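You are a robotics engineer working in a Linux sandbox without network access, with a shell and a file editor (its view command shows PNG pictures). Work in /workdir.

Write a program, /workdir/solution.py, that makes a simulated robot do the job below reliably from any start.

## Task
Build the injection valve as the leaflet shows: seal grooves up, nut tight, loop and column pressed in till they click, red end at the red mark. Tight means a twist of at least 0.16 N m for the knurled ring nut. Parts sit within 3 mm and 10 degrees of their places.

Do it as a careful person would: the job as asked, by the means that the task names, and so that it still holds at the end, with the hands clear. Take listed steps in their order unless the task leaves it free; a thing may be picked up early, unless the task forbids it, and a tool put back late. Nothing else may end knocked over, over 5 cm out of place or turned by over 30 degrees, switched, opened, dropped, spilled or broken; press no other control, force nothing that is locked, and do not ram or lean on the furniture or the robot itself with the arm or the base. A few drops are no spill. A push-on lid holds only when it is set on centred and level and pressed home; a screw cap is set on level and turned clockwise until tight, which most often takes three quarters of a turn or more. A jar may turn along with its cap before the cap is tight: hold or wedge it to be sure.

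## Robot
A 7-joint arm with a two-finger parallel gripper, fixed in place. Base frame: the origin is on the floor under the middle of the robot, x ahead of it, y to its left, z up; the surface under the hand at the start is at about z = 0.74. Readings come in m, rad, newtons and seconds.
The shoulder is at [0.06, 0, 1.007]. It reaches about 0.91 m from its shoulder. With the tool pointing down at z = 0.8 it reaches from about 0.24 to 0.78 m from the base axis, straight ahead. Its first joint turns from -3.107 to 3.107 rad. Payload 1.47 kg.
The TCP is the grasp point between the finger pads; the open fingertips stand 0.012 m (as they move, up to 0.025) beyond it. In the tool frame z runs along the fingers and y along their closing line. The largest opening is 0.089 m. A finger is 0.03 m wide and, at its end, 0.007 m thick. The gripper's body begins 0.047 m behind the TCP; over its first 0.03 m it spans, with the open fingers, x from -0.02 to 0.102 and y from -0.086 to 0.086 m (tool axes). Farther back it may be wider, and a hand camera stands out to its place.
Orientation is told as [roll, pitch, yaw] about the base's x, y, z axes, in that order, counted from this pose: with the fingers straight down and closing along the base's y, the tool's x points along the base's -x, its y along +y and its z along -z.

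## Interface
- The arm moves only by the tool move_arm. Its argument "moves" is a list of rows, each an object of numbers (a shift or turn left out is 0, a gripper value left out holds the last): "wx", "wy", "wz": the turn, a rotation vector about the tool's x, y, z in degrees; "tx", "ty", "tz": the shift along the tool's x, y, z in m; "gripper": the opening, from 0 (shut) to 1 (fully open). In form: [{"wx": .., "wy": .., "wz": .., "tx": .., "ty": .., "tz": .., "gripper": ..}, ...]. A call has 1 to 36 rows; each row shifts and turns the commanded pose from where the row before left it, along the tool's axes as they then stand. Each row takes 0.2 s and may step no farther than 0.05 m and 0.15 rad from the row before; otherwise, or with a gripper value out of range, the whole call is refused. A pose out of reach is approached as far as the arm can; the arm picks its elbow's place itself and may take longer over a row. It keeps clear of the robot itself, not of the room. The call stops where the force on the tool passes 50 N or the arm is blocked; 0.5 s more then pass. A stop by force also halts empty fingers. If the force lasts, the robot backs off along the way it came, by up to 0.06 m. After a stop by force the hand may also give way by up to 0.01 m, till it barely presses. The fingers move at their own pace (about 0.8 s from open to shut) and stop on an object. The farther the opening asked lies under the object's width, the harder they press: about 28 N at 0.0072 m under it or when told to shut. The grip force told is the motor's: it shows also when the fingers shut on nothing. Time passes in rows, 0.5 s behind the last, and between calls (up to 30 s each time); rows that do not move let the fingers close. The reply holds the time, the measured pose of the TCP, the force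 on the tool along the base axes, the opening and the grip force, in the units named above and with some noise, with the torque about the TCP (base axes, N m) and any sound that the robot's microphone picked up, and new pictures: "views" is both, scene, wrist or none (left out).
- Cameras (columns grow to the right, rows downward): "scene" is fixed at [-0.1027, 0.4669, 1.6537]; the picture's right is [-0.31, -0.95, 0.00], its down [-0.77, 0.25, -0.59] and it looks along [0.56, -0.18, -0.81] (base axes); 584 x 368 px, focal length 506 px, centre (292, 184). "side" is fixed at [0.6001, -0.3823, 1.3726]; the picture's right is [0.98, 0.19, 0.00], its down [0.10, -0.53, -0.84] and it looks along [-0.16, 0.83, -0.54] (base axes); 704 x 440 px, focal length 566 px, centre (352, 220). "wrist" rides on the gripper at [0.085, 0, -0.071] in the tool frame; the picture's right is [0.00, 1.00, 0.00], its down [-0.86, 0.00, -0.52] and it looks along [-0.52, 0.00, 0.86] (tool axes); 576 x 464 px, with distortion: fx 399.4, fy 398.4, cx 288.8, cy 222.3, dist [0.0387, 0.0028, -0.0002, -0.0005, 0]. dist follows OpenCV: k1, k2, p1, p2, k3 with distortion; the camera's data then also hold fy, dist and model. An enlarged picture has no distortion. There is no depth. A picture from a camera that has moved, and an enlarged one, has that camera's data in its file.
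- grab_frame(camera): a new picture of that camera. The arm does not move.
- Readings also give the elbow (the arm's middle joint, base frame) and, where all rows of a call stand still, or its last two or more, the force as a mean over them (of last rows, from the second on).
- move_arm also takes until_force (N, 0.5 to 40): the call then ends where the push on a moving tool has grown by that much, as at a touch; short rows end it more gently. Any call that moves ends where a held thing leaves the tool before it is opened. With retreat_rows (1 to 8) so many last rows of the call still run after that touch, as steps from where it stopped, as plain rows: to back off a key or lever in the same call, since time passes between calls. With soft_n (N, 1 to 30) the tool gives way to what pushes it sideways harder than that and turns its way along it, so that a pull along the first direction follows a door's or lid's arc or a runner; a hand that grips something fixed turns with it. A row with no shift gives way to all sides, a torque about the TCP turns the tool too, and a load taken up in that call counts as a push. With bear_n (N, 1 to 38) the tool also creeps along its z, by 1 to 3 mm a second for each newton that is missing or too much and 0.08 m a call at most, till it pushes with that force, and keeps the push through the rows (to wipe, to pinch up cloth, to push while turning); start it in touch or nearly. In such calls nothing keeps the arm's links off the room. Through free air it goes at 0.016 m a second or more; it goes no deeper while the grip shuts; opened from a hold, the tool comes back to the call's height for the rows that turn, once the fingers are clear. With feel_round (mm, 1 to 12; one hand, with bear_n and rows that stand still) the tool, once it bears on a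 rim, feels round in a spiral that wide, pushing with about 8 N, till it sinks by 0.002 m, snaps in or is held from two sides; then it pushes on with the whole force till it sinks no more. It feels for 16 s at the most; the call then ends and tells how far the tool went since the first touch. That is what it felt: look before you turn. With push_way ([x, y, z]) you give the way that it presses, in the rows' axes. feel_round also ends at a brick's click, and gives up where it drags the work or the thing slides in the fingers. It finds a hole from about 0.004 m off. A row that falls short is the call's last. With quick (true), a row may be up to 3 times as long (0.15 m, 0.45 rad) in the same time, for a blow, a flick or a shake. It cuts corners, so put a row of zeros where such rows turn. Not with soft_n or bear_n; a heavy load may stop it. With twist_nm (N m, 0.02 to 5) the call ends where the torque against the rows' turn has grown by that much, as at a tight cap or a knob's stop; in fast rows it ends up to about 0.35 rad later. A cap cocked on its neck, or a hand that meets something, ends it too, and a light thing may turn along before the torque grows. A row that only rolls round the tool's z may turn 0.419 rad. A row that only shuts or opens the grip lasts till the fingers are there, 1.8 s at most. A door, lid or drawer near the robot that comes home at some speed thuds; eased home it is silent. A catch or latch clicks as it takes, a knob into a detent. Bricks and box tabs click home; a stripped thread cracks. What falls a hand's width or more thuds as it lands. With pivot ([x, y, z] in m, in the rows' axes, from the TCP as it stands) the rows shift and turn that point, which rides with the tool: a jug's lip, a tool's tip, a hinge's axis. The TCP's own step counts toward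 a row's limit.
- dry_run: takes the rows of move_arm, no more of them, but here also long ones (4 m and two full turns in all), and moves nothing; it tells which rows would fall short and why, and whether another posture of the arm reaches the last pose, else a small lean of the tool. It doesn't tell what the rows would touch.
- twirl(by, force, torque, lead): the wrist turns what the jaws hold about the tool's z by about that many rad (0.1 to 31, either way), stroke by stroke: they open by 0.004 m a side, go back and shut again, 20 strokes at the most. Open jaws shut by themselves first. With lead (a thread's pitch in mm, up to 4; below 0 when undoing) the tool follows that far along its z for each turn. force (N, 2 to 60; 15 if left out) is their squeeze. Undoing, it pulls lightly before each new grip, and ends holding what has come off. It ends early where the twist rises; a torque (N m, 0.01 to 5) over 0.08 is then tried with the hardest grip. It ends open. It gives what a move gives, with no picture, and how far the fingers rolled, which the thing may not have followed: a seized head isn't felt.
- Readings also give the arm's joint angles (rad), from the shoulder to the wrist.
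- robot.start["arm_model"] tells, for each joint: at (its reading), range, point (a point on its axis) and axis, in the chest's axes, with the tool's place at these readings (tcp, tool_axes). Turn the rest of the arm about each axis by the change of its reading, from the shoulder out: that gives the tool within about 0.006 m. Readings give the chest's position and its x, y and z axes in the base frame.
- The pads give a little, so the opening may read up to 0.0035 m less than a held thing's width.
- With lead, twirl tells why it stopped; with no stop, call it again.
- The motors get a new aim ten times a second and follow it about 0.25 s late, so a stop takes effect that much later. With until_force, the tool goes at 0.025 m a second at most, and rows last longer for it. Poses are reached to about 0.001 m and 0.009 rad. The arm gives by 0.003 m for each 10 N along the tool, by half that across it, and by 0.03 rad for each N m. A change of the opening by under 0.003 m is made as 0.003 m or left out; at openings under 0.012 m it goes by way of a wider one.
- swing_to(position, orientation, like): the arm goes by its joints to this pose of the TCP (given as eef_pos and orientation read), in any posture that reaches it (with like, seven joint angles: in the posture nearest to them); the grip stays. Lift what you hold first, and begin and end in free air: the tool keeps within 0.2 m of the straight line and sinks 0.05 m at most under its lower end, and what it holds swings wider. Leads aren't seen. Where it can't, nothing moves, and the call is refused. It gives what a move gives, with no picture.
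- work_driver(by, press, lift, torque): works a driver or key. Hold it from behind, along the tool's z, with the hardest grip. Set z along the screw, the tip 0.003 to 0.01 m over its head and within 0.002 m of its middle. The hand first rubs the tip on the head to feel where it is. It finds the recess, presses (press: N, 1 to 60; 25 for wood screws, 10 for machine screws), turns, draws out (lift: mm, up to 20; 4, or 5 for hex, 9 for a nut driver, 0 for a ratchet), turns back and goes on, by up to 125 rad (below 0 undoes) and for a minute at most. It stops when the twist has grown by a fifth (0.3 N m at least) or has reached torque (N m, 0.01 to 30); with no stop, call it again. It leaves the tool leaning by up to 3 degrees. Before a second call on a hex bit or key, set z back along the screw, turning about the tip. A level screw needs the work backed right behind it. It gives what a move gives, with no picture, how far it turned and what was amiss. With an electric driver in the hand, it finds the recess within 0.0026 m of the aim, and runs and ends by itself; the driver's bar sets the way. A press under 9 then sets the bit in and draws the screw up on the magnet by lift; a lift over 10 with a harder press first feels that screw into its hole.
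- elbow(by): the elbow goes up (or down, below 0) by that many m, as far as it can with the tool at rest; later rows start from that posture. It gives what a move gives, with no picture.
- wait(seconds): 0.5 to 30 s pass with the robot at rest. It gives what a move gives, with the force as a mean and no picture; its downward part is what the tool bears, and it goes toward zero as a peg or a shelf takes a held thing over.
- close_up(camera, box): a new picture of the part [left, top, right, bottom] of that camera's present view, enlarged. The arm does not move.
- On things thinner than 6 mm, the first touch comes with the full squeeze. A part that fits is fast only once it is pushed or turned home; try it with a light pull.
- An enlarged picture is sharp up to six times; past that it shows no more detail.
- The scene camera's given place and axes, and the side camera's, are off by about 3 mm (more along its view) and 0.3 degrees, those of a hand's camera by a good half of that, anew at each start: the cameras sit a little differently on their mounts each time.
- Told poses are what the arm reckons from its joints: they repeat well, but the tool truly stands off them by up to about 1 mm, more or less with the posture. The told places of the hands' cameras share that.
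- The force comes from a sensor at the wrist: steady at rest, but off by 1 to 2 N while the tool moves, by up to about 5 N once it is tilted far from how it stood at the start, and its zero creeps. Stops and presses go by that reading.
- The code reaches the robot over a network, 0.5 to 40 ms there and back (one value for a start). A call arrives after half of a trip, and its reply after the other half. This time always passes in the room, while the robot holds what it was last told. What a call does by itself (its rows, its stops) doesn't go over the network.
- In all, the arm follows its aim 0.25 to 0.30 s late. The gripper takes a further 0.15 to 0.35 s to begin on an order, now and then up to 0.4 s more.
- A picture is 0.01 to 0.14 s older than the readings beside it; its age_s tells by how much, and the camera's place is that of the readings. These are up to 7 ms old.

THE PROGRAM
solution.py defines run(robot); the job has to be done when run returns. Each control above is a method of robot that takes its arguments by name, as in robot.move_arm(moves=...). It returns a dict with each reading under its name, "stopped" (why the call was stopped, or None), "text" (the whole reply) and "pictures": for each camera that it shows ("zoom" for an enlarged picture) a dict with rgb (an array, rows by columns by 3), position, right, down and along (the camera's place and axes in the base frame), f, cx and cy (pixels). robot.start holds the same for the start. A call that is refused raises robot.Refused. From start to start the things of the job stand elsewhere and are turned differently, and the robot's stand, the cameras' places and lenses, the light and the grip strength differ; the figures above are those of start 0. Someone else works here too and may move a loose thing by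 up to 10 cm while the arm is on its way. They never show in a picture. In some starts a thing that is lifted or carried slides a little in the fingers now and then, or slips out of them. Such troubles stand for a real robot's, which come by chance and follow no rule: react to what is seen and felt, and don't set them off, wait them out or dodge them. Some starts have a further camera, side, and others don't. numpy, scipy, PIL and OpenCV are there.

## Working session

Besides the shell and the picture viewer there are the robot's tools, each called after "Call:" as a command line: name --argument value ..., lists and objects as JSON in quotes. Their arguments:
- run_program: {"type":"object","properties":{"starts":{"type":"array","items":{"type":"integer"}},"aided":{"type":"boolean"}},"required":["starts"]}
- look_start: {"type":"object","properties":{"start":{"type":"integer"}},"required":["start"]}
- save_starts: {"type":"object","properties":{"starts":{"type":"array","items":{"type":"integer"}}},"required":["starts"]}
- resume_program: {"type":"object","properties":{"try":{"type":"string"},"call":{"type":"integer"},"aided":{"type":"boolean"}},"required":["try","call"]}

Start 0 reads:
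t: 0.0
eef_pos: [0.3649, 0.1414, 1.0847]
orientation: [-0.002, 0.002, -0.002]
ft_force: [0.0, 0.0, 0.0]
torque: [0.0, 0.0, 0.0]
width: 0.0889
finger_force: 0.1
joint angles: [1.197, -0.59, -0.548, 2.145, -0.295, 1.52, -2.396]
elbow: [0.0399, -0.1271, 1.2749]
chest position: [-0.0, -0.0001, 1.0068]
chest axes: [[1.0, -0.0002, 0.0], [0.0002, 1.0, 0.0], [0.0, 0.0, 1.0]]
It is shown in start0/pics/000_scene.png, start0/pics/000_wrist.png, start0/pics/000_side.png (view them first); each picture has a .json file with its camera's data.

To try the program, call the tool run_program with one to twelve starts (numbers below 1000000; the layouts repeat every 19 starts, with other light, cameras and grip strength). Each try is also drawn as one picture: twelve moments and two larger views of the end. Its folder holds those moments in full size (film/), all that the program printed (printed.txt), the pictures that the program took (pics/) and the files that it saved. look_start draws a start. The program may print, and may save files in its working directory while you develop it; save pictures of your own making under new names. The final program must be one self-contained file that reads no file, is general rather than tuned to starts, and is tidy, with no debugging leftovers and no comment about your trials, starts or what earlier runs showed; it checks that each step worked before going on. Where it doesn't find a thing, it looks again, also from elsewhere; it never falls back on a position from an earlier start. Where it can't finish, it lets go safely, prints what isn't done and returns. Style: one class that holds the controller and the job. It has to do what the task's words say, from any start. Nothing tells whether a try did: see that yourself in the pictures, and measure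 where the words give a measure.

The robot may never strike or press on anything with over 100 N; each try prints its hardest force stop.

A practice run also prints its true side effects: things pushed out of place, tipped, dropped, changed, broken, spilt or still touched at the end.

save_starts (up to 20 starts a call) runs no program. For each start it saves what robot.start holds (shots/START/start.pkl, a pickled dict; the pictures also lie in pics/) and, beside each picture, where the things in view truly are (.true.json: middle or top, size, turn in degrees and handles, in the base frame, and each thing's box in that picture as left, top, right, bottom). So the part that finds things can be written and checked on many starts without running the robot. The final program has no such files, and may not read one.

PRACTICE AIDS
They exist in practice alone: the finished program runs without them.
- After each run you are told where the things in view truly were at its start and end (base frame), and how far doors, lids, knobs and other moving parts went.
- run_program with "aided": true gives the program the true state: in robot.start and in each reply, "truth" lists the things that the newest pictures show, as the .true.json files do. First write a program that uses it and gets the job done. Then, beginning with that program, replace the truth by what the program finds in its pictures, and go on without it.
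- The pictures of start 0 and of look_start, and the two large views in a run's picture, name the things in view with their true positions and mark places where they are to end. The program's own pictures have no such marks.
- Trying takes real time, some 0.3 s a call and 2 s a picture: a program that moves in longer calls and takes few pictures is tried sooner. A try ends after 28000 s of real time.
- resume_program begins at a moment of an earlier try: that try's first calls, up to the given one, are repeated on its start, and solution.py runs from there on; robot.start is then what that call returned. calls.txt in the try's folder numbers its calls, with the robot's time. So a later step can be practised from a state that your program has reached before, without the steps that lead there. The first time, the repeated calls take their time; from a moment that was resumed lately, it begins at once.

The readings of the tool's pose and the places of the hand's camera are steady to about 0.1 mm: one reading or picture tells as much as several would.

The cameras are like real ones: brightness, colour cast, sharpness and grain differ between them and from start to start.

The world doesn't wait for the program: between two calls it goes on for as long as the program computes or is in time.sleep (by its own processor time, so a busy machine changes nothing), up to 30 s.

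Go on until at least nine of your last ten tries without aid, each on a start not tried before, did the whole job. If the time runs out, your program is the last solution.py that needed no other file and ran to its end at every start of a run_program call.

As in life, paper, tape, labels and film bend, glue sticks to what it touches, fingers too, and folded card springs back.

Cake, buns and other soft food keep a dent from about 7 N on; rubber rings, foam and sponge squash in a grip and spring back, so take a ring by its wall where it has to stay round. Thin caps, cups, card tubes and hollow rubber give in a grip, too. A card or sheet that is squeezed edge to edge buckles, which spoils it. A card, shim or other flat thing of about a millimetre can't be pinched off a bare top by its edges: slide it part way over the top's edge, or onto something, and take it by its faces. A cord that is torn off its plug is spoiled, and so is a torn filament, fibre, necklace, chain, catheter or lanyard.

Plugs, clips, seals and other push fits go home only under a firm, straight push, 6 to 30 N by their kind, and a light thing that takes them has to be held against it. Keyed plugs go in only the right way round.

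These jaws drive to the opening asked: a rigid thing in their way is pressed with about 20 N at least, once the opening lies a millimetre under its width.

```bash
cd /workdir; ls -laR . | head -50; cat start0/pics/*.json; nproc; free -g; python3 -c "import cv2, numpy, scipy; print(cv2.__version__, numpy.__version__, scipy.__version__)"
```

```text
.:
total 16
drwxr-xr-x  4 agent agent 4096 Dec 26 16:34 .
drwxr-xr-x 22 root  root  4096 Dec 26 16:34 ..
drwxr-xr-x  2 agent agent 4096 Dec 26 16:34 pics
drwxr-xr-x  3 agent agent 4096 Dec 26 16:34 start0

./pics:
total 8
drwxr-xr-x 2 agent agent 4096 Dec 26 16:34 .
drwxr-xr-x 4 agent agent 4096 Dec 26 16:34 ..

./start0:
total 12
drwxr-xr-x 3 agent agent 4096 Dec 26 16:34 .
drwxr-xr-x 4 agent agent 4096 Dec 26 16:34 ..
drwxr-xr-x 2 agent agent 4096 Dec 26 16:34 pics

./start0/pics:
total 1160
drwxr-xr-x 2 agent agent   4096 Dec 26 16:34 .
drwxr-xr-x 3 agent agent   4096 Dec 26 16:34 ..
-rw-r--r-- 1 agent agent    199 Jan  1  1970 000_scene.json
-rw-r--r-- 1 agent agent 322787 Jan  1  1970 000_scene.png
-rw-r--r-- 1 agent agent    198 Jan  1  1970 000_side.json
-rw-r--r-- 1 agent agent 498732 Jan  1  1970 000_side.png
-rw-r--r-- 1 agent agent    274 Jan  1  1970 000_wrist.json
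-rw-r--r-- 1 agent agent 344003 Jan  1  1970 000_wrist.png
{"position": [-0.1027, 0.4669, 1.6537], "right": [-0.3062, -0.952, 0.0], "down": [-0.7687, 0.2473, -0.5899], "along": [0.5615, -0.1806, -0.8075], "f": 505.5, "cx": 292.0, "cy": 184.0, "age_s": 0.019}{"position": [0.6001, -0.3823, 1.3726], "right": [0.9821, 0.1882, 0.0], "down": [0.1016, -0.5302, -0.8417], "along": [-0.1584, 0.8267, -0.5399], "f": 566.0, "cx": 352.0, "cy": 220.0, "age_s": 0.033}{"position": [0.2804, 0.142, 1.1556], "right": [0.0013, 1.0, -0.0037], "down": [0.8573, 0.0007, 0.5149], "along": [0.5149, -0.0038, -0.8573], "f": 399.4, "cx": 288.8, "cy": 222.3, "fy": 398.4, "dist": [0.0387, 0.0028, -0.0002, -0.0005, 0], "model": "radial", "age_s": 0.026}2
               total        used        free      shared  buff/cache   available
Mem:               3           0           3           0           0           3
Swap:              0           0           0
4.12.0 2.3.5 1.16.1
```

View /workdir/start0/pics/000_scene.png

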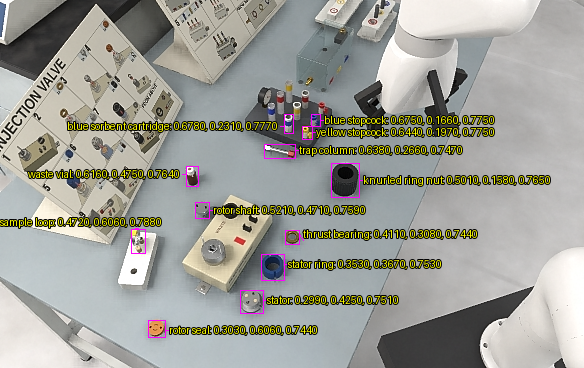

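View /workdir/start0/pics/000_wrist.png

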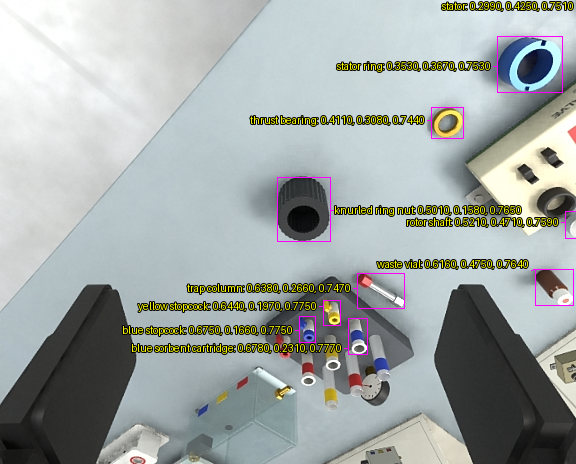

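View /workdir/start0/pics/000_side.png

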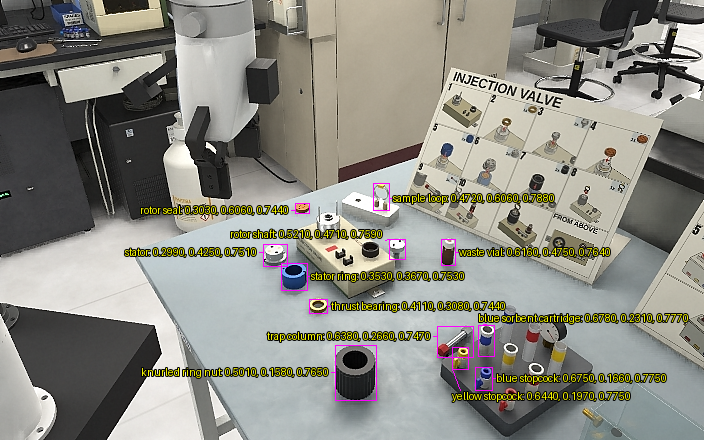

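Call:
save_starts --starts '[0,1,2,3,4,5,6,7,8,9,10,11,12,13,14,15,16,17,18]'

```text
shots/0: start.pkl, pics/000_scene.true.json, pics/000_wrist.true.json, pics/000_side.true.json
shots/1: start.pkl, pics/000_scene.true.json, pics/000_wrist.true.json, pics/000_side.true.json
shots/2: start.pkl, pics/000_scene.true.json, pics/000_wrist.true.json, pics/000_side.true.json
shots/3: start.pkl, pics/000_scene.true.json, pics/000_wrist.true.json, pics/000_side.true.json
shots/4: start.pkl, pics/000_scene.true.json, pics/000_wrist.true.json, pics/000_side.true.json
shots/5: start.pkl, pics/000_scene.true.json, pics/000_wrist.true.json, pics/000_side.true.json
shots/6: start.pkl, pics/000_scene.true.json, pics/000_wrist.true.json, pics/000_side.true.json
shots/7: start.pkl, pics/000_scene.true.json, pics/000_wrist.true.json, pics/000_side.true.json
shots/8: start.pkl, pics/000_scene.true.json, pics/000_wrist.true.json, pics/000_side.true.json
shots/9: start.pkl, pics/000_scene.true.json, pics/000_wrist.true.json, pics/000_side.true.json
shots/10: start.pkl, pics/000_scene.true.json, pics/000_wrist.true.json, pics/000_side.true.json
shots/11: start.pkl, pics/000_scene.true.json, pics/000_wrist.true.json, pics/000_side.true.json
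shots/12: start.pkl, pics/000_scene.true.json, pics/000_wrist.true.json, pics/000_side.true.json
shots/13: start.pkl, pics/000_scene.true.json, pics/000_wrist.true.json, pics/000_side.true.json
shots/14: start.pkl, pics/000_scene.true.json, pics/000_wrist.true.json, pics/000_side.true.json
shots/15: start.pkl, pics/000_scene.true.json, pics/000_wrist.true.json, pics/000_side.true.json
shots/16: start.pkl, pics/000_scene.true.json, pics/000_wrist.true.json, pics/000_side.true.json
shots/17: start.pkl, pics/000_scene.true.json, pics/000_wrist.true.json, pics/000_side.true.json
shots/18: start.pkl, pics/000_scene.true.json, pics/000_wrist.true.json, pics/000_side.true.json
```

```bash
cd /workdir; ls shots/0 shots/0/pics; cat shots/0/pics/000_scene.true.json; echo; python3 -c "
import pickle
d=pickle.load(open('shots/0/start.pkl','rb'))
for k,v in d.items():
    if k=='pictures':
        for c,p in v.items(): print(c,{a:(b if a!='rgb' else b.shape) for a,b in p.items()})
    else: print(k,v)
"
```

```text
shots/0:
pics
start.pkl

shots/0/pics:
000_scene.json
000_scene.png
000_scene.true.json
000_side.json
000_side.png
000_side.true.json
000_wrist.json
000_wrist.png
000_wrist.true.json
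{"time_s": 0.0, "things": [{"name": "thrust bearing", "centre": [0.411, 0.308, 0.744], "size": [0.029, 0.029, 0.008], "yaw": 45.0, "tilt": 0, "foot_top_z": [0.74, 0.748], "box": [285, 230, 299, 244]}, {"name": "rotor shaft", "centre": [0.521, 0.471, 0.759], "size": [0.029, 0.029, 0.038], "yaw": -120.0, "tilt": 0, "foot_top_z": [0.74, 0.778], "box": [195, 202, 209, 218]}, {"name": "rotor seal", "centre": [0.303, 0.606, 0.744], "size": [0.029, 0.029, 0.008], "yaw": 69.0, "tilt": 0, "foot_top_z": [0.74, 0.748], "box": [148, 320, 165, 337]}, {"name": "stator ring", "centre": [0.353, 0.367, 0.753], "size": [0.043, 0.042, 0.026], "yaw": 87.0, "tilt": 0, "foot_top_z": [0.74, 0.766], "box": [261, 254, 284, 280]}, {"name": "stator", "centre": [0.299, 0.425, 0.751], "size": [0.043, 0.042, 0.022], "yaw": -48.0, "tilt": 0, "foot_top_z": [0.74, 0.762], "box": [240, 290, 263, 313]}, {"name": "waste vial", "centre": [0.616, 0.475, 0.764], "size": [0.022, 0.022, 0.048], "yaw": -150.0, "tilt": 0, "foot_top_z": [0.74, 0.788], "box": [186, 166, 198, 186]}, {"name": "knurled ring nut", "centre": [0.501, 0.158, 0.765], "size": [0.056, 0.056, 0.05], "yaw": -86.0, "tilt": 0, "foot_top_z": [0.74, 0.79], "box": [331, 163, 359, 197]}, {"name": "sample loop", "centre": [0.472, 0.606, 0.788], "size": [0.034, 0.01, 0.062], "yaw": -22.0, "tilt": 0, "foot_top_z": [0.757, 0.819], "box": [131, 229, 145, 253]}, {"name": "trap column", "centre": [0.638, 0.266, 0.747], "size": [0.072, 0.016, 0.014], "yaw": 54.0, "tilt": 0, "foot_top_z": [0.74, 0.754], "box": [264, 144, 295, 158]}, {"name": "yellow stopcock", "centre": [0.644, 0.197, 0.775], "size": [0.014, 0.023, 0.035], "yaw": -45.0, "tilt": 0, "foot_top_z": [0.758, 0.793], "box": [302, 126, 312, 139]}, {"name": "blue stopcock", "centre": [0.675, 0.166, 0.775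], "size": [0.014, 0.023, 0.035], "yaw": -45.0, "tilt": 0, "foot_top_z": [0.758, 0.793], "box": [311, 114, 320, 126]}, {"name": "blue sorbent cartridge", "centre": [0.678, 0.231, 0.777], "size": [0.015, 0.015, 0.066], "yaw": -45.0, "tilt": 0, "foot_top_z": [0.744, 0.81], "box": [284, 114, 293, 133]}]}
stopped None
text t: 0.0
eef_pos: [0.3649, 0.1414, 1.0847]
orientation: [-0.002, 0.002, -0.002]
ft_force: [0.0, 0.0, 0.0]
torque: [0.0, 0.0, 0.0]
width: 0.0889
finger_force: 0.1
joint angles: [1.197, -0.59, -0.548, 2.145, -0.295, 1.52, -2.396]
elbow: [0.0399, -0.1271, 1.2749]
chest position: [-0.0, -0.0001, 1.0068]
chest axes: [[1.0, -0.0002, 0.0], [0.0002, 1.0, 0.0], [0.0, 0.0, 1.0]]
t 0.0
eef_pos [0.3649, 0.1414, 1.0847]
orientation [-0.002, 0.002, -0.002]
ft_force [0.0, 0.0, 0.0]
torque [0.0, 0.0, 0.0]
width 0.0889
finger_force 0.1
joint angles [1.197, -0.59, -0.548, 2.145, -0.295, 1.52, -2.396]
elbow [0.0399, -0.1271, 1.2749]
chest position [-0.0, -0.0001, 1.0068]
chest axes [[1.0, -0.0002, 0.0], [0.0002, 1.0, 0.0], [0.0, 0.0, 1.0]]
scene {'position': array([-0.1027,  0.4669,  1.6537]), 'right': array([-0.3062, -0.952 ,  0.    ]), 'down': array([-0.7687,  0.2473, -0.5899]), 'along': array([ 0.5615, -0.1806, -0.8075]), 'f': 505.5, 'cx': 292.0, 'cy': 184.0, 'age_s': 0.019, 'rgb': (368, 584, 3)}
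wrist {'position': array([0.2804, 0.142 , 1.1556]), 'right': array([ 0.0013,  1.    , -0.0037]), 'down': array([8.573e-01, 7.000e-04, 5.149e-01]), 'along': array([ 0.5149, -0.0038, -0.8573]), 'f': 399.4, 'cx': 288.8, 'cy': 222.3, 'fy': 398.4, 'dist': array([ 0.0387,  0.0028, -0.0002, -0.0005,  0.    ]), 'model': 'radial', 'age_s': 0.026, 'rgb': (464, 576, 3)}
side {'position': array([ 0.6001, -0.3823,  1.3726]), 'right': array([0.9821, 0.1882, 0.    ]), 'down': array([ 0.1016, -0.5302, -0.8417]), 'along': array([-0.1584,  0.8267, -0.5399]), 'f': 566.0, 'cx': 352.0, 'cy': 220.0, 'age_s': 0.033, 'rgb': (440, 704, 3)}
arm_model {'at': [1.19747, -0.59062, -0.54838, 2.14501, -0.29531, 1.52036, -2.39616], 'range': [[-3.05433, 3.05433], [-2.02458, 2.05949], [-3.05433, 3.05433], [-0.05236, 3.15905], [-3.05433, 3.05433], [-1.65806, 3.10669], [-3.05433, 3.05433]], 'point': [[0.06, 0.0, 0.0], [0.06, 0.0, 0.0], [0.0005, -0.1519, 0.2434], [0.0395, -0.1273, 0.2683], [0.3093, 0.0903, 0.3245], [0.3093, 0.0903, 0.3245], [0.3652, 0.1417, 0.2274]], 'axis': [[0.0, 0.0, 1.0], [-0.9311, 0.3647, 0.0], [-0.2031, -0.5186, 0.8305], [-0.6367, 0.7144, 0.2903], [0.7349, 0.6762, -0.052], [-0.6771, 0.7359, -0.0004], [-0.0009, -0.0014, -1.0]], 'slides': [False, False, False, False, False, False, False], 'tcp': [0.365, 0.1415, 0.0776], 'tool_axes': [[-1.0, 0.0016, 0.0009], [0.0016, 1.0, -0.0014], [-0.0009, -0.0014, -1.0]]}
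```

```bash
cd /workdir; python3 -c "
import pickle,json,cv2,numpy as np
ims=[]
for s in range(19):
    d=pickle.load(open(f'shots/{s}/start.pkl','rb'))
    print(s,d['eef_pos'],d['orientation'],list(d['pictures']),d['joint angles'],d['chest position'], d['pictures']['scene']['position'], d['pictures']['scene']['f'],d['pictures']['scene']['rgb'].shape,d['pictures']['wrist']['f'],d['pictures']['wrist']['rgb'].shape)
    t=json.load(open(f'shots/{s}/pics/000_scene.true.json'))
    for x in t['things']: print('    ',x['name'],x['centre'],x['size'],x['yaw'],x['tilt'],x['foot_top_z'])
    ims.append(cv2.resize(d['pictures']['scene']['rgb'][:,:,::-1],(584,368)))
ims.append(ims[0]*0)
for k in range(0,20,6):
    g=(ims[k:k+6]+[ims[0]*0]*6)[:6]
    cv2.imwrite(f'm{k//6}.png',np.vstack([np.hstack(g[i:i+2]) for i in (0,2,4)]))
"
```

```text
0 [0.3649, 0.1414, 1.0847] [-0.002, 0.002, -0.002] ['scene', 'wrist', 'side'] [1.197, -0.59, -0.548, 2.145, -0.295, 1.52, -2.396] [-0.0, -0.0001, 1.0068] [-0.1027  0.4669  1.6537] 505.5 (368, 584, 3) 399.4 (464, 576, 3)
     thrust bearing [0.411, 0.308, 0.744] [0.029, 0.029, 0.008] 45.0 0 [0.74, 0.748]
     rotor shaft [0.521, 0.471, 0.759] [0.029, 0.029, 0.038] -120.0 0 [0.74, 0.778]
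     rotor seal [0.303, 0.606, 0.744] [0.029, 0.029, 0.008] 69.0 0 [0.74, 0.748]
     stator ring [0.353, 0.367, 0.753] [0.043, 0.042, 0.026] 87.0 0 [0.74, 0.766]
     stator [0.299, 0.425, 0.751] [0.043, 0.042, 0.022] -48.0 0 [0.74, 0.762]
     waste vial [0.616, 0.475, 0.764] [0.022, 0.022, 0.048] -150.0 0 [0.74, 0.788]
     knurled ring nut [0.501, 0.158, 0.765] [0.056, 0.056, 0.05] -86.0 0 [0.74, 0.79]
     sample loop [0.472, 0.606, 0.788] [0.034, 0.01, 0.062] -22.0 0 [0.757, 0.819]
     trap column [0.638, 0.266, 0.747] [0.072, 0.016, 0.014] 54.0 0 [0.74, 0.754]
     yellow stopcock [0.644, 0.197, 0.775] [0.014, 0.023, 0.035] -45.0 0 [0.758, 0.793]
     blue stopcock [0.675, 0.166, 0.775] [0.014, 0.023, 0.035] -45.0 0 [0.758, 0.793]
     blue sorbent cartridge [0.678, 0.231, 0.777] [0.015, 0.015, 0.066] -45.0 0 [0.744, 0.81]
1 [0.3871, 0.2297, 1.0976] [0.0, 0.0, 0.0] ['scene', 'wrist', 'side'] [0.876, -0.269, -0.223, 1.937, -0.058, 1.466, -2.475] [0.0001, -0.0, 1.007] [0.3274 0.7401 1.6487] 505.5 (368, 584, 3) 399.4 (464, 576, 3)
     thrust bearing [0.609, 0.049, 0.744] [0.029, 0.029, 0.008] -115.0 0 [0.74, 0.748]
     rotor shaft [0.642, 0.1, 0.759] [0.029, 0.029, 0.038] -6.0 0 [0.74, 0.778]
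     rotor seal [0.537, 0.407, 0.744] [0.029, 0.029, 0.008] 117.0 0 [0.74, 0.748]
     stator ring [0.7, 0.175, 0.753] [0.043, 0.042, 0.026] 130.0 0 [0.74, 0.766]
     stator [0.776, 0.045, 0.751] [0.043, 0.042, 0.022] -46.0 0 [0.74, 0.762]
     waste vial [0.689, 0.101, 0.764] [0.022, 0.022, 0.048] 83.0 0 [0.74, 0.788]
     knurled ring nut [0.362, 0.104, 0.765] [0.056, 0.056, 0.05] 93.0 0 [0.74, 0.79]
     sample loop [0.673, 0.267, 0.788] [0.034, 0.01, 0.062] -88.0 0 [0.757, 0.819]
     trap column [0.397, 0.235, 0.747] [0.072, 0.016, 0.014] 179.0 0 [0.74, 0.754]
2 [0.0836, 0.358, 1.0495] [0.0, 0.002, 0.0] ['scene', 'wrist', 'side'] [1.503, -0.408, 0.002, 2.204, 0.002, 1.347, -1.637] [0.0001, -0.0, 1.007] [-0.2874  0.7711  1.3998] 488.1 (368, 584, 3) 399.4 (464, 576, 3)
     thrust bearing [0.231, 0.64, 0.744] [0.029, 0.029, 0.008] -162.0 0 [0.74, 0.748]
     rotor shaft [0.426, 0.743, 0.759] [0.029, 0.029, 0.038] 109.0 0 [0.74, 0.778]
     rotor seal [0.177, 0.616, 0.744] [0.029, 0.029, 0.008] -78.0 0 [0.74, 0.748]
     stator ring [0.267, 0.416, 0.753] [0.043, 0.042, 0.026] 38.0 0 [0.74, 0.766]
     stator [0.511, 0.56, 0.751] [0.043, 0.042, 0.022] 24.0 0 [0.74, 0.762]
     waste vial [0.426, 0.554, 0.764] [0.022, 0.022, 0.048] -154.0 0 [0.74, 0.788]
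     knurled ring nut [0.473, 0.296, 0.765] [0.056, 0.056, 0.05] -42.0 0 [0.74, 0.79]
     sample loop [0.345, 0.646, 0.788] [0.034, 0.01, 0.062] -35.0 0 [0.757, 0.819]
     trap column [0.571, 0.461, 0.747] [0.072, 0.016, 0.014] 72.0 0 [0.74, 0.754]
3 [0.477, 0.239, 1.1261] [-0.002, 0.0, 0.0] ['scene', 'wrist', 'side'] [0.112, 0.035, 0.421, 1.546, -0.016, 1.564, -2.609] [0.0, -0.0, 1.007] [ 0.1216 -0.4274  1.9097] 505.5 (368, 584, 3) 399.4 (464, 576, 3)
     thrust bearing [0.643, 0.132, 0.744] [0.029, 0.029, 0.008] 65.0 0 [0.74, 0.748]
     rotor shaft [0.712, 0.099, 0.759] [0.029, 0.029, 0.038] 25.0 0 [0.74, 0.778]
     rotor seal [0.457, 0.271, 0.744] [0.029, 0.029, 0.008] -125.0 0 [0.74, 0.748]
     stator ring [0.742, 0.298, 0.753] [0.043, 0.042, 0.026] 89.0 0 [0.74, 0.766]
     stator [0.425, 0.164, 0.751] [0.043, 0.042, 0.022] 19.0 0 [0.74, 0.762]
     waste vial [0.563, 0.012, 0.764] [0.022, 0.022, 0.048] 9.0 0 [0.74, 0.788]
     knurled ring nut [0.462, 0.021, 0.765] [0.056, 0.056, 0.05] 100.0 0 [0.74, 0.79]
     sample loop [0.674, 0.275, 0.788] [0.034, 0.01, 0.062] -80.0 0 [0.757, 0.819]
     trap column [0.645, 0.022, 0.747] [0.072, 0.016, 0.014] 169.0 0 [0.74, 0.754]
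     valve parts stand [0.67, 0.3, 0.752] [0.115, 0.05, 0.024] -80.0 0 [0.74, 0.764]
4 [0.4054, 0.3473, 1.0763] [0.0, 0.0, 0.0] ['scene', 'wrist', 'side'] [0.761, 0.038, 0.028, 1.682, -0.002, 1.421, -2.353] [0.0, 0.0001, 1.0069] [-0.0996  0.4553  1.659 ] 505.5 (368, 584, 3) 399.4 (464, 576, 3)
     thrust bearing [0.66, 0.522, 0.744] [0.029, 0.029, 0.008] 125.0 0 [0.74, 0.748]
     rotor shaft [0.276, 0.514, 0.759] [0.029, 0.029, 0.038] -124.0 0 [0.74, 0.778]
     rotor seal [0.334, 0.549, 0.744] [0.029, 0.029, 0.008] -129.0 0 [0.74, 0.748]
     stator ring [0.517, 0.705, 0.753] [0.043, 0.042, 0.026] 80.0 0 [0.74, 0.766]
     stator [0.31, 0.44, 0.751] [0.043, 0.042, 0.022] 61.0 0 [0.74, 0.762]
     waste vial [0.461, 0.338, 0.764] [0.022, 0.022, 0.048] -151.0 0 [0.74, 0.788]
     knurled ring nut [0.429, 0.194, 0.765] [0.056, 0.056, 0.05] -156.0 0 [0.74, 0.79]
     sample loop [0.448, 0.594, 0.788] [0.034, 0.01, 0.062] -58.0 0 [0.757, 0.819]
     trap column [0.602, 0.309, 0.747] [0.072, 0.016, 0.014] -107.0 0 [0.74, 0.754]
     valve parts stand [0.435, 0.615, 0.752] [0.115, 0.05, 0.024] -58.0 0 [0.74, 0.764]
5 [0.384, -0.0477, 1.1297] [-0.002, 0.0, -0.002] ['scene', 'wrist', 'side'] [-1.644, -0.977, 0.761, 1.965, 0.653, 1.916, 2.243] [-0.0001, 0.0002, 1.0071] [-0.0734  0.4909  1.6489] 402.1 (368, 584, 3) 399.4 (464, 576, 3)
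     thrust bearing [0.571, 0.24, 0.744] [0.029, 0.029, 0.008] 80.0 0 [0.74, 0.748]
     rotor shaft [0.523, 0.517, 0.759] [0.029, 0.029, 0.038] 149.0 0 [0.74, 0.778]
     rotor seal [0.18, 0.376, 0.744] [0.029, 0.029, 0.008] -40.0 0 [0.74, 0.748]
     stator ring [0.3, 0.437, 0.753] [0.043, 0.042, 0.026] 164.0 0 [0.74, 0.766]
     stator [0.655, 0.247, 0.751] [0.043, 0.042, 0.022] -108.0 0 [0.74, 0.762]
     waste vial [0.627, 0.428, 0.764] [0.022, 0.022, 0.048] -54.0 0 [0.74, 0.788]
     knurled ring nut [0.499, 0.13, 0.765] [0.056, 0.056, 0.05] 133.0 0 [0.74, 0.79]
     sample loop [0.438, 0.569, 0.788] [0.034, 0.01, 0.062] -63.0 0 [0.757, 0.819]
     trap column [0.57, 0.428, 0.747] [0.072, 0.016, 0.014] 135.0 0 [0.74, 0.754]
6 [0.1373, 0.3738, 1.1247] [0.0, 0.0, 0.0] ['scene', 'wrist', 'side'] [1.353, -0.307, 0.012, 1.902, 0.003, 1.546, -1.777] [-0.0001, -0.0, 1.007] [ 0.5913 -0.5063  1.7217] 505.5 (368, 584, 3) 399.4 (464, 576, 3)
     thrust bearing [0.322, 0.591, 0.744] [0.029, 0.029, 0.008] -34.0 0 [0.74, 0.748]
     rotor shaft [0.465, 0.737, 0.759] [0.029, 0.029, 0.038] 18.0 0 [0.74, 0.778]
     rotor seal [0.29, 0.456, 0.744] [0.029, 0.029, 0.008] 145.0 0 [0.74, 0.748]
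     stator ring [0.429, 0.269, 0.753] [0.043, 0.042, 0.026] 54.0 0 [0.74, 0.766]
     stator [0.256, 0.397, 0.751] [0.043, 0.042, 0.022] 55.0 0 [0.74, 0.762]
     waste vial [0.563, 0.461, 0.764] [0.022, 0.022, 0.048] 23.0 0 [0.74, 0.788]
     knurled ring nut [0.387, 0.204, 0.765] [0.056, 0.056, 0.05] 139.0 0 [0.74, 0.79]
     sample loop [0.445, 0.584, 0.788] [0.034, 0.01, 0.062] -39.0 0 [0.757, 0.819]
     trap column [0.544, 0.294, 0.747] [0.072, 0.016, 0.014] 58.0 0 [0.74, 0.754]
7 [0.0481, 0.4969, 1.0224] [-0.002, 0.0, 0.0] ['scene', 'wrist', 'side'] [1.588, 0.065, 0.007, 1.805, 0.0, 1.274, -1.546] [-0.0003, 0.0, 1.0068] [ 0.5943 -0.4172  1.8001] 505.5 (368, 584, 3) 399.4 (464, 576, 3)
     thrust bearing [0.165, 0.41, 0.744] [0.029, 0.029, 0.008] 1.0 0 [0.74, 0.748]
     rotor shaft [0.416, 0.573, 0.759] [0.029, 0.029, 0.038] -28.0 0 [0.74, 0.778]
     rotor seal [0.228, 0.398, 0.744] [0.029, 0.029, 0.008] 128.0 0 [0.74, 0.748]
     stator ring [0.468, 0.528, 0.753] [0.043, 0.042, 0.026] 39.0 0 [0.74, 0.766]
     stator [0.286, 0.42, 0.751] [0.043, 0.042, 0.022] 142.0 0 [0.74, 0.762]
     waste vial [0.547, 0.597, 0.764] [0.022, 0.022, 0.048] -102.0 0 [0.74, 0.788]
     knurled ring nut [0.469, 0.336, 0.765] [0.056, 0.056, 0.05] -60.0 0 [0.74, 0.79]
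     sample loop [0.376, 0.653, 0.788] [0.034, 0.01, 0.062] -24.0 0 [0.757, 0.819]
     trap column [0.535, 0.469, 0.747] [0.072, 0.016, 0.014] 124.0 0 [0.74, 0.754]
     valve parts stand [0.353, 0.664, 0.752] [0.115, 0.05, 0.024] -24.0 0 [0.74, 0.764]
8 [0.4267, 0.3207, 1.0298] [0.0, 0.0, 0.0] ['scene', 'wrist', 'side'] [0.682, 0.03, 0.037, 1.826, -0.002, 1.288, -2.423] [0.0002, 0.0, 1.007] [ 0.3185 -0.7652  1.7342] 505.5 (368, 584, 3) 399.4 (464, 576, 3)
     thrust bearing [0.688, 0.056, 0.744] [0.029, 0.029, 0.008] -109.0 0 [0.74, 0.748]
     rotor shaft [0.59, 0.01, 0.759] [0.029, 0.029, 0.038] 18.0 0 [0.74, 0.778]
     rotor seal [0.603, 0.317, 0.744] [0.029, 0.029, 0.008] -166.0 0 [0.74, 0.748]
     stator ring [0.42, 0.24, 0.753] [0.043, 0.042, 0.026] -139.0 0 [0.74, 0.766]
     stator [0.645, 0.216, 0.751] [0.043, 0.042, 0.022] -101.0 0 [0.74, 0.762]
     waste vial [0.455, 0.039, 0.764] [0.022, 0.022, 0.048] -64.0 0 [0.74, 0.788]
     knurled ring nut [0.446, -0.078, 0.765] [0.056, 0.056, 0.05] -21.0 0 [0.74, 0.79]
     sample loop [0.741, 0.259, 0.788] [0.034, 0.01, 0.062] -69.0 0 [0.757, 0.819]
     trap column [0.723, -0.006, 0.747] [0.072, 0.016, 0.014] -147.0 0 [0.74, 0.754]
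     valve parts stand [0.732, 0.282, 0.752] [0.115, 0.05, 0.024] -69.0 0 [0.74, 0.764]
9 [0.3598, -0.0256, 1.0865] [0.0, 0.0, 0.0] ['scene', 'wrist', 'side'] [1.271, -1.045, -0.726, 2.175, -0.635, 1.822, -2.47] [-0.0001, 0.0001, 1.0069] [-0.0618  0.6838  1.3735] 505.5 (368, 584, 3) 399.4 (464, 576, 3)
     thrust bearing [0.4, 0.104, 0.744] [0.029, 0.029, 0.008] -155.0 0 [0.74, 0.748]
     rotor shaft [0.652, 0.214, 0.759] [0.029, 0.029, 0.038] -28.0 0 [0.74, 0.778]
     rotor seal [0.521, 0.326, 0.744] [0.029, 0.029, 0.008] -56.0 0 [0.74, 0.748]
     stator ring [0.473, 0.206, 0.753] [0.043, 0.042, 0.026] 46.0 0 [0.74, 0.766]
     stator [0.746, 0.05, 0.751] [0.043, 0.042, 0.022] -102.0 0 [0.74, 0.762]
     waste vial [0.663, 0.115, 0.764] [0.022, 0.022, 0.048] 134.0 0 [0.74, 0.788]
     knurled ring nut [0.382, -0.05, 0.765] [0.056, 0.056, 0.05] -69.0 0 [0.74, 0.79]
     sample loop [0.738, 0.206, 0.788] [0.034, 0.01, 0.062] -99.0 0 [0.757, 0.819]
     trap column [0.576, -0.07, 0.747] [0.072, 0.016, 0.014] 126.0 0 [0.74, 0.754]
     yellow stopcock [0.544, -0.166, 0.775] [0.014, 0.023, 0.035] -90.0 0 [0.758, 0.793]
     blue stopcock [0.544, -0.21, 0.775] [0.014, 0.023, 0.035] -90.0 0 [0.758, 0.793]
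     blue sorbent cartridge [0.593, -0.166, 0.777] [0.015, 0.015, 0.066] -90.0 0 [0.744, 0.81]
     yellow sorbent cartridge [0.593, -0.21, 0.777] [0.015, 0.015, 0.066] -90.0 0 [0.744, 0.81]
     red stopcock [0.544, -0.254, 0.775] [0.014, 0.023, 0.035] -90.0 0 [0.758, 0.793]
     blue fraction tube [0.637, -0.166, 0.789] [0.016, 0.016, 0.075] -90.0 0 [0.752, 0.827]
     red fraction tube [0.637, -0.21, 0.789] [0.016, 0.016, 0.075] -90.0 0 [0.752, 0.827]
10 [0.4143, -0.2699, 1.0945] [0.0, 0.0, 0.0] ['scene', 'wrist', 'side'] [-0.614, -0.11, -0.035, 1.796, -0.003, 1.456, 2.494] [-0.0001, 0.0, 1.007] [0.4028 0.7479 1.5555] 505.5 (368, 584, 3) 399.4 (464, 576, 3)
     thrust bearing [0.603, -0.061, 0.744] [0.029, 0.029, 0.008] -65.0 0 [0.74, 0.748]
     rotor shaft [0.738, 0.115, 0.759] [0.029, 0.029, 0.038] -162.0 0 [0.74, 0.778]
     rotor seal [0.413, 0.239, 0.744] [0.029, 0.029, 0.008] 150.0 0 [0.74, 0.748]
     stator ring [0.815, 0.321, 0.753] [0.043, 0.042, 0.026] -18.0 0 [0.74, 0.766]
     stator [0.683, -0.153, 0.751] [0.043, 0.042, 0.022] -88.0 0 [0.74, 0.762]
     waste vial [0.686, 0.161, 0.764] [0.022, 0.022, 0.048] 25.0 0 [0.74, 0.788]
     knurled ring nut [0.48, -0.143, 0.765] [0.056, 0.056, 0.05] 95.0 0 [0.74, 0.79]
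     sample loop [0.638, 0.243, 0.788] [0.034, 0.01, 0.062] -111.0 0 [0.757, 0.819]
     trap column [0.485, -0.02, 0.747] [0.072, 0.016, 0.014] 112.0 0 [0.74, 0.754]
     blue stopcock [0.544, -0.26, 0.775] [0.014, 0.023, 0.035] -90.0 0 [0.758, 0.793]
     red stopcock [0.544, -0.304, 0.775] [0.014, 0.023, 0.035] -90.0 0 [0.758, 0.793]
     yellow stopcock [0.544, -0.216, 0.775] [0.014, 0.023, 0.035] -90.0 0 [0.758, 0.793]
     yellow sorbent cartridge [0.593, -0.26, 0.777] [0.015, 0.015, 0.066] -90.0 0 [0.744, 0.81]
     red sorbent cartridge [0.593, -0.304, 0.777] [0.015, 0.015, 0.066] -90.0 0 [0.744, 0.81]
     blue sorbent cartridge [0.593, -0.216, 0.777] [0.015, 0.015, 0.066] -90.0 0 [0.744, 0.81]
     red fraction tube [0.637, -0.26, 0.789] [0.016, 0.016, 0.075] -90.0 0 [0.752, 0.827]
11 [0.4528, -0.0116, 1.0644] [0.0, 0.0, 0.002] ['scene', 'wrist', 'side'] [1.388, -0.752, -0.995, 2.018, -0.609, 1.592, -2.615] [0.0, 0.0, 1.0069] [ 1.0924 -0.4628  1.8478] 505.5 (368, 584, 3) 399.4 (464, 576, 3)
     thrust bearing [0.451, 0.272, 0.744] [0.029, 0.029, 0.008] 88.0 0 [0.74, 0.748]
     rotor shaft [0.725, 0.309, 0.759] [0.029, 0.029, 0.038] 16.0 0 [0.74, 0.778]
     rotor seal [0.372, 0.049, 0.744] [0.029, 0.029, 0.008] 25.0 0 [0.74, 0.748]
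     stator ring [0.357, 0.179, 0.753] [0.043, 0.042, 0.026] 11.0 0 [0.74, 0.766]
     stator [0.547, 0.055, 0.751] [0.043, 0.042, 0.022] -45.0 0 [0.74, 0.762]
     waste vial [0.538, 0.388, 0.764] [0.022, 0.022, 0.048] -63.0 0 [0.74, 0.788]
     knurled ring nut [0.74, 0.053, 0.765] [0.056, 0.056, 0.05] 31.0 0 [0.74, 0.79]
     sample loop [0.386, 0.248, 0.788] [0.034, 0.01, 0.062] -3.0 0 [0.757, 0.819]
     trap column [0.606, 0.292, 0.747] [0.072, 0.016, 0.014] 82.0 0 [0.74, 0.754]
     valve parts stand [0.362, 0.25, 0.752] [0.115, 0.05, 0.024] -3.0 0 [0.74, 0.764]
12 [0.2798, 0.3773, 1.0676] [0.0, 0.0, 0.0] ['scene', 'wrist', 'side'] [1.035, -0.145, 0.007, 1.909, 0.002, 1.377, -2.1] [-0.0001, 0.0001, 1.0067] [ 0.2169 -0.2878  1.5771] 505.5 (368, 584, 3) 399.4 (464, 576, 3)
     thrust bearing [0.515, 0.385, 0.744] [0.029, 0.029, 0.008] -7.0 0 [0.74, 0.748]
     rotor shaft [0.665, 0.329, 0.759] [0.029, 0.029, 0.038] 67.0 0 [0.74, 0.778]
     rotor seal [0.413, 0.464, 0.744] [0.029, 0.029, 0.008] -67.0 0 [0.74, 0.748]
     stator ring [0.643, 0.21, 0.753] [0.043, 0.042, 0.026] -17.0 0 [0.74, 0.766]
     stator [0.718, 0.166, 0.751] [0.043, 0.042, 0.022] 80.0 0 [0.74, 0.762]
     waste vial [0.481, 0.126, 0.764] [0.022, 0.022, 0.048] -169.0 0 [0.74, 0.788]
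     knurled ring nut [0.515, 0.024, 0.765] [0.056, 0.056, 0.05] -91.0 0 [0.74, 0.79]
     sample loop [0.635, 0.412, 0.788] [0.034, 0.01, 0.062] -115.0 0 [0.757, 0.819]
     trap column [0.654, 0.092, 0.747] [0.072, 0.016, 0.014] -112.0 0 [0.74, 0.754]
13 [0.2583, 0.4073, 1.0537] [0.0, 0.0, -0.002] ['scene', 'wrist', 'side'] [1.093, -0.091, 0.024, 1.892, 0.002, 1.34, -2.025] [-0.0001, -0.0, 1.0069] [ 0.2633 -0.287   1.8963] 505.5 (368, 584, 3) 399.4 (464, 576, 3)
     thrust bearing [0.493, 0.594, 0.744] [0.029, 0.029, 0.008] 138.0 0 [0.74, 0.748]
     rotor shaft [0.554, 0.52, 0.759] [0.029, 0.029, 0.038] 163.0 0 [0.74, 0.778]
     rotor seal [0.291, 0.548, 0.744] [0.029, 0.029, 0.008] -11.0 0 [0.74, 0.748]
     stator ring [0.37, 0.332, 0.753] [0.043, 0.042, 0.026] -21.0 0 [0.74, 0.766]
     stator [0.483, 0.285, 0.751] [0.043, 0.042, 0.022] 47.0 0 [0.74, 0.762]
     waste vial [0.596, 0.34, 0.764] [0.022, 0.022, 0.048] -101.0 0 [0.74, 0.788]
     knurled ring nut [0.526, 0.216, 0.765] [0.056, 0.056, 0.05] -147.0 0 [0.74, 0.79]
     sample loop [0.426, 0.57, 0.788] [0.034, 0.01, 0.062] -33.0 0 [0.757, 0.819]
     trap column [0.548, 0.352, 0.747] [0.072, 0.016, 0.014] 40.0 0 [0.74, 0.754]
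     valve parts stand [0.405, 0.583, 0.752] [0.115, 0.05, 0.024] -33.0 0 [0.74, 0.764]
14 [0.2003, 0.4106, 1.0881] [0.0, 0.0, 0.0] ['scene', 'wrist', 'side'] [1.23, -0.15, 0.01, 1.857, 0.002, 1.435, -1.901] [-0.0, 0.0001, 1.0071] [ 0.7727 -0.1117  1.4825] 505.5 (368, 584, 3) 399.4 (464, 576, 3)
     thrust bearing [0.292, 0.649, 0.744] [0.029, 0.029, 0.008] -21.0 0 [0.74, 0.748]
     rotor shaft [0.209, 0.425, 0.759] [0.029, 0.029, 0.038] 49.0 0 [0.74, 0.778]
     rotor seal [0.209, 0.514, 0.744] [0.029, 0.029, 0.008] 38.0 0 [0.74, 0.748]
     stator ring [0.267, 0.398, 0.753] [0.043, 0.042, 0.026] 67.0 0 [0.74, 0.766]
     stator [0.458, 0.606, 0.751] [0.043, 0.042, 0.022] 53.0 0 [0.74, 0.762]
     waste vial [0.592, 0.385, 0.764] [0.022, 0.022, 0.048] 124.0 0 [0.74, 0.788]
     knurled ring nut [0.44, 0.254, 0.765] [0.056, 0.056, 0.05] -97.0 0 [0.74, 0.79]
     sample loop [0.492, 0.679, 0.788] [0.034, 0.01, 0.062] -68.0 0 [0.757, 0.819]
     trap column [0.519, 0.376, 0.747] [0.072, 0.016, 0.014] -13.0 0 [0.74, 0.754]
15 [0.2675, 0.2773, 1.0523] [0.0, 0.0, 0.0] ['scene', 'wrist', 'side'] [0.918, -0.452, 0.007, 2.231, 0.003, 1.365, -2.217] [-0.0001, 0.0001, 1.0071] [1.2787 0.0823 1.4637] 471.4 (368, 584, 3) 399.4 (464, 576, 3)
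     thrust bearing [0.587, 0.269, 0.744] [0.029, 0.029, 0.008] 129.0 0 [0.74, 0.748]
     rotor shaft [0.397, 0.148, 0.759] [0.029, 0.029, 0.038] -165.0 0 [0.74, 0.778]
     rotor seal [0.344, 0.167, 0.744] [0.029, 0.029, 0.008] -119.0 0 [0.74, 0.748]
     stator ring [0.467, 0.019, 0.753] [0.043, 0.042, 0.026] -35.0 0 [0.74, 0.766]
     stator [0.532, 0.341, 0.751] [0.043, 0.042, 0.022] -61.0 0 [0.74, 0.762]
     waste vial [0.664, 0.113, 0.764] [0.022, 0.022, 0.048] 94.0 0 [0.74, 0.788]
     knurled ring nut [0.757, 0.008, 0.765] [0.056, 0.056, 0.05] 42.0 0 [0.74, 0.79]
     sample loop [0.402, 0.289, 0.788] [0.034, 0.01, 0.062] -28.0 0 [0.757, 0.819]
     trap column [0.68, 0.251, 0.747] [0.072, 0.016, 0.014] 113.0 0 [0.74, 0.754]
     valve parts stand [0.38, 0.301, 0.752] [0.115, 0.05, 0.024] -28.0 0 [0.74, 0.764]
16 [0.4106, 0.0005, 1.1131] [-0.002, 0.0, 0.0] ['scene', 'wrist', 'side'] [1.564, -0.988, -0.836, 1.958, -0.71, 1.888, -2.386] [0.0001, -0.0001, 1.0071] [0.1898 0.6121 1.5559] 499.8 (368, 584, 3) 399.4 (464, 576, 3)
     thrust bearing [0.605, 0.021, 0.744] [0.029, 0.029, 0.008] 24.0 0 [0.74, 0.748]
     rotor shaft [0.67, -0.08, 0.759] [0.029, 0.029, 0.038] 113.0 0 [0.74, 0.778]
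     rotor seal [0.373, 0.255, 0.744] [0.029, 0.029, 0.008] -86.0 0 [0.74, 0.748]
     stator ring [0.7, 0.285, 0.753] [0.043, 0.042, 0.026] -170.0 0 [0.74, 0.766]
     stator [0.718, 0.165, 0.751] [0.043, 0.042, 0.022] 20.0 0 [0.74, 0.762]
     waste vial [0.533, -0.069, 0.764] [0.022, 0.022, 0.048] 83.0 0 [0.74, 0.788]
     knurled ring nut [0.386, -0.158, 0.765] [0.056, 0.056, 0.05] 159.0 0 [0.74, 0.79]
     sample loop [0.624, 0.213, 0.788] [0.034, 0.01, 0.062] -78.0 0 [0.757, 0.819]
     trap column [0.489, -0.119, 0.747] [0.072, 0.016, 0.014] -173.0 0 [0.74, 0.754]
     yellow stopcock [0.494, -0.216, 0.775] [0.014, 0.023, 0.035] -90.0 0 [0.758, 0.793]
     blue sorbent cartridge [0.543, -0.216, 0.777] [0.015, 0.015, 0.066] -90.0 0 [0.744, 0.81]
     blue fraction tube [0.587, -0.216, 0.789] [0.016, 0.016, 0.075] -90.0 0 [0.752, 0.827]
     blue stopcock [0.494, -0.26, 0.775] [0.014, 0.023, 0.035] -90.0 0 [0.758, 0.793]
     yellow sorbent cartridge [0.543, -0.26, 0.777] [0.015, 0.015, 0.066] -90.0 0 [0.744, 0.81]
17 [0.1493, 0.3277, 1.0535] [0.0, 0.0, 0.0] ['scene', 'wrist', 'side'] [1.302, -0.476, 0.002, 2.244, 0.002, 1.372, -1.838] [0.0001, -0.0002, 1.0068] [-0.2486  0.6583  1.4992] 505.5 (368, 584, 3) 399.4 (464, 576, 3)
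     thrust bearing [0.287, 0.436, 0.744] [0.029, 0.029, 0.008] -117.0 0 [0.74, 0.748]
     rotor shaft [0.519, 0.492, 0.759] [0.029, 0.029, 0.038] -40.0 0 [0.74, 0.778]
     rotor seal [0.232, 0.58, 0.744] [0.029, 0.029, 0.008] 56.0 0 [0.74, 0.748]
     stator ring [0.333, 0.717, 0.753] [0.043, 0.042, 0.026] -128.0 0 [0.74, 0.766]
     stator [0.306, 0.315, 0.751] [0.043, 0.042, 0.022] 78.0 0 [0.74, 0.762]
     waste vial [0.573, 0.416, 0.764] [0.022, 0.022, 0.048] -21.0 0 [0.74, 0.788]
     knurled ring nut [0.541, 0.272, 0.765] [0.056, 0.056, 0.05] -18.0 0 [0.74, 0.79]
     sample loop [0.424, 0.585, 0.788] [0.034, 0.01, 0.062] -50.0 0 [0.757, 0.819]
     trap column [0.539, 0.372, 0.747] [0.072, 0.016, 0.014] 140.0 0 [0.74, 0.754]
18 [0.4554, -0.0836, 1.0286] [0.0, -0.002, -0.003] ['scene', 'wrist', 'side'] [-0.703, -0.281, 0.44, 2.126, 0.124, 1.272, 2.827] [-0.0, -0.0001, 1.0074] [0.2681 0.8033 1.4902] 505.5 (368, 584, 3) 399.4 (464, 576, 3)
     thrust bearing [0.427, 0.103, 0.744] [0.029, 0.029, 0.008] -113.0 0 [0.74, 0.748]
     rotor shaft [0.382, 0.181, 0.759] [0.029, 0.029, 0.038] -99.0 0 [0.74, 0.778]
     rotor seal [0.449, 0.381, 0.744] [0.029, 0.029, 0.008] 145.0 0 [0.74, 0.748]
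     stator ring [0.537, 0.437, 0.753] [0.043, 0.042, 0.026] 137.0 0 [0.74, 0.766]
     stator [0.641, 0.152, 0.751] [0.043, 0.042, 0.022] -99.0 0 [0.74, 0.762]
     waste vial [0.698, 0.034, 0.764] [0.022, 0.022, 0.048] 1.0 0 [0.74, 0.788]
     knurled ring nut [0.483, 0.004, 0.765] [0.056, 0.056, 0.05] -134.0 0 [0.74, 0.79]
     sample loop [0.631, 0.342, 0.788] [0.034, 0.01, 0.062] -79.0 0 [0.757, 0.819]
     trap column [0.58, -0.021, 0.747] [0.072, 0.016, 0.014] -103.0 0 [0.74, 0.754]
     yellow stopcock [0.494, -0.116, 0.775] [0.014, 0.023, 0.035] -90.0 0 [0.758, 0.793]
     blue sorbent cartridge [0.543, -0.116, 0.777] [0.015, 0.015, 0.066] -90.0 0 [0.744, 0.81]
     blue stopcock [0.494, -0.16, 0.775] [0.014, 0.023, 0.035] -90.0 0 [0.758, 0.793]
     yellow sorbent cartridge [0.543, -0.16, 0.777] [0.015, 0.015, 0.066] -90.0 0 [0.744, 0.81]
     blue fraction tube [0.587, -0.116, 0.789] [0.016, 0.016, 0.075] -90.0 0 [0.752, 0.827]
     red stopcock [0.494, -0.204, 0.775] [0.014, 0.023, 0.035] -90.0 0 [0.758, 0.793]
     red fraction tube [0.587, -0.16, 0.789] [0.016, 0.016, 0.075] -90.0 0 [0.752, 0.827]
```

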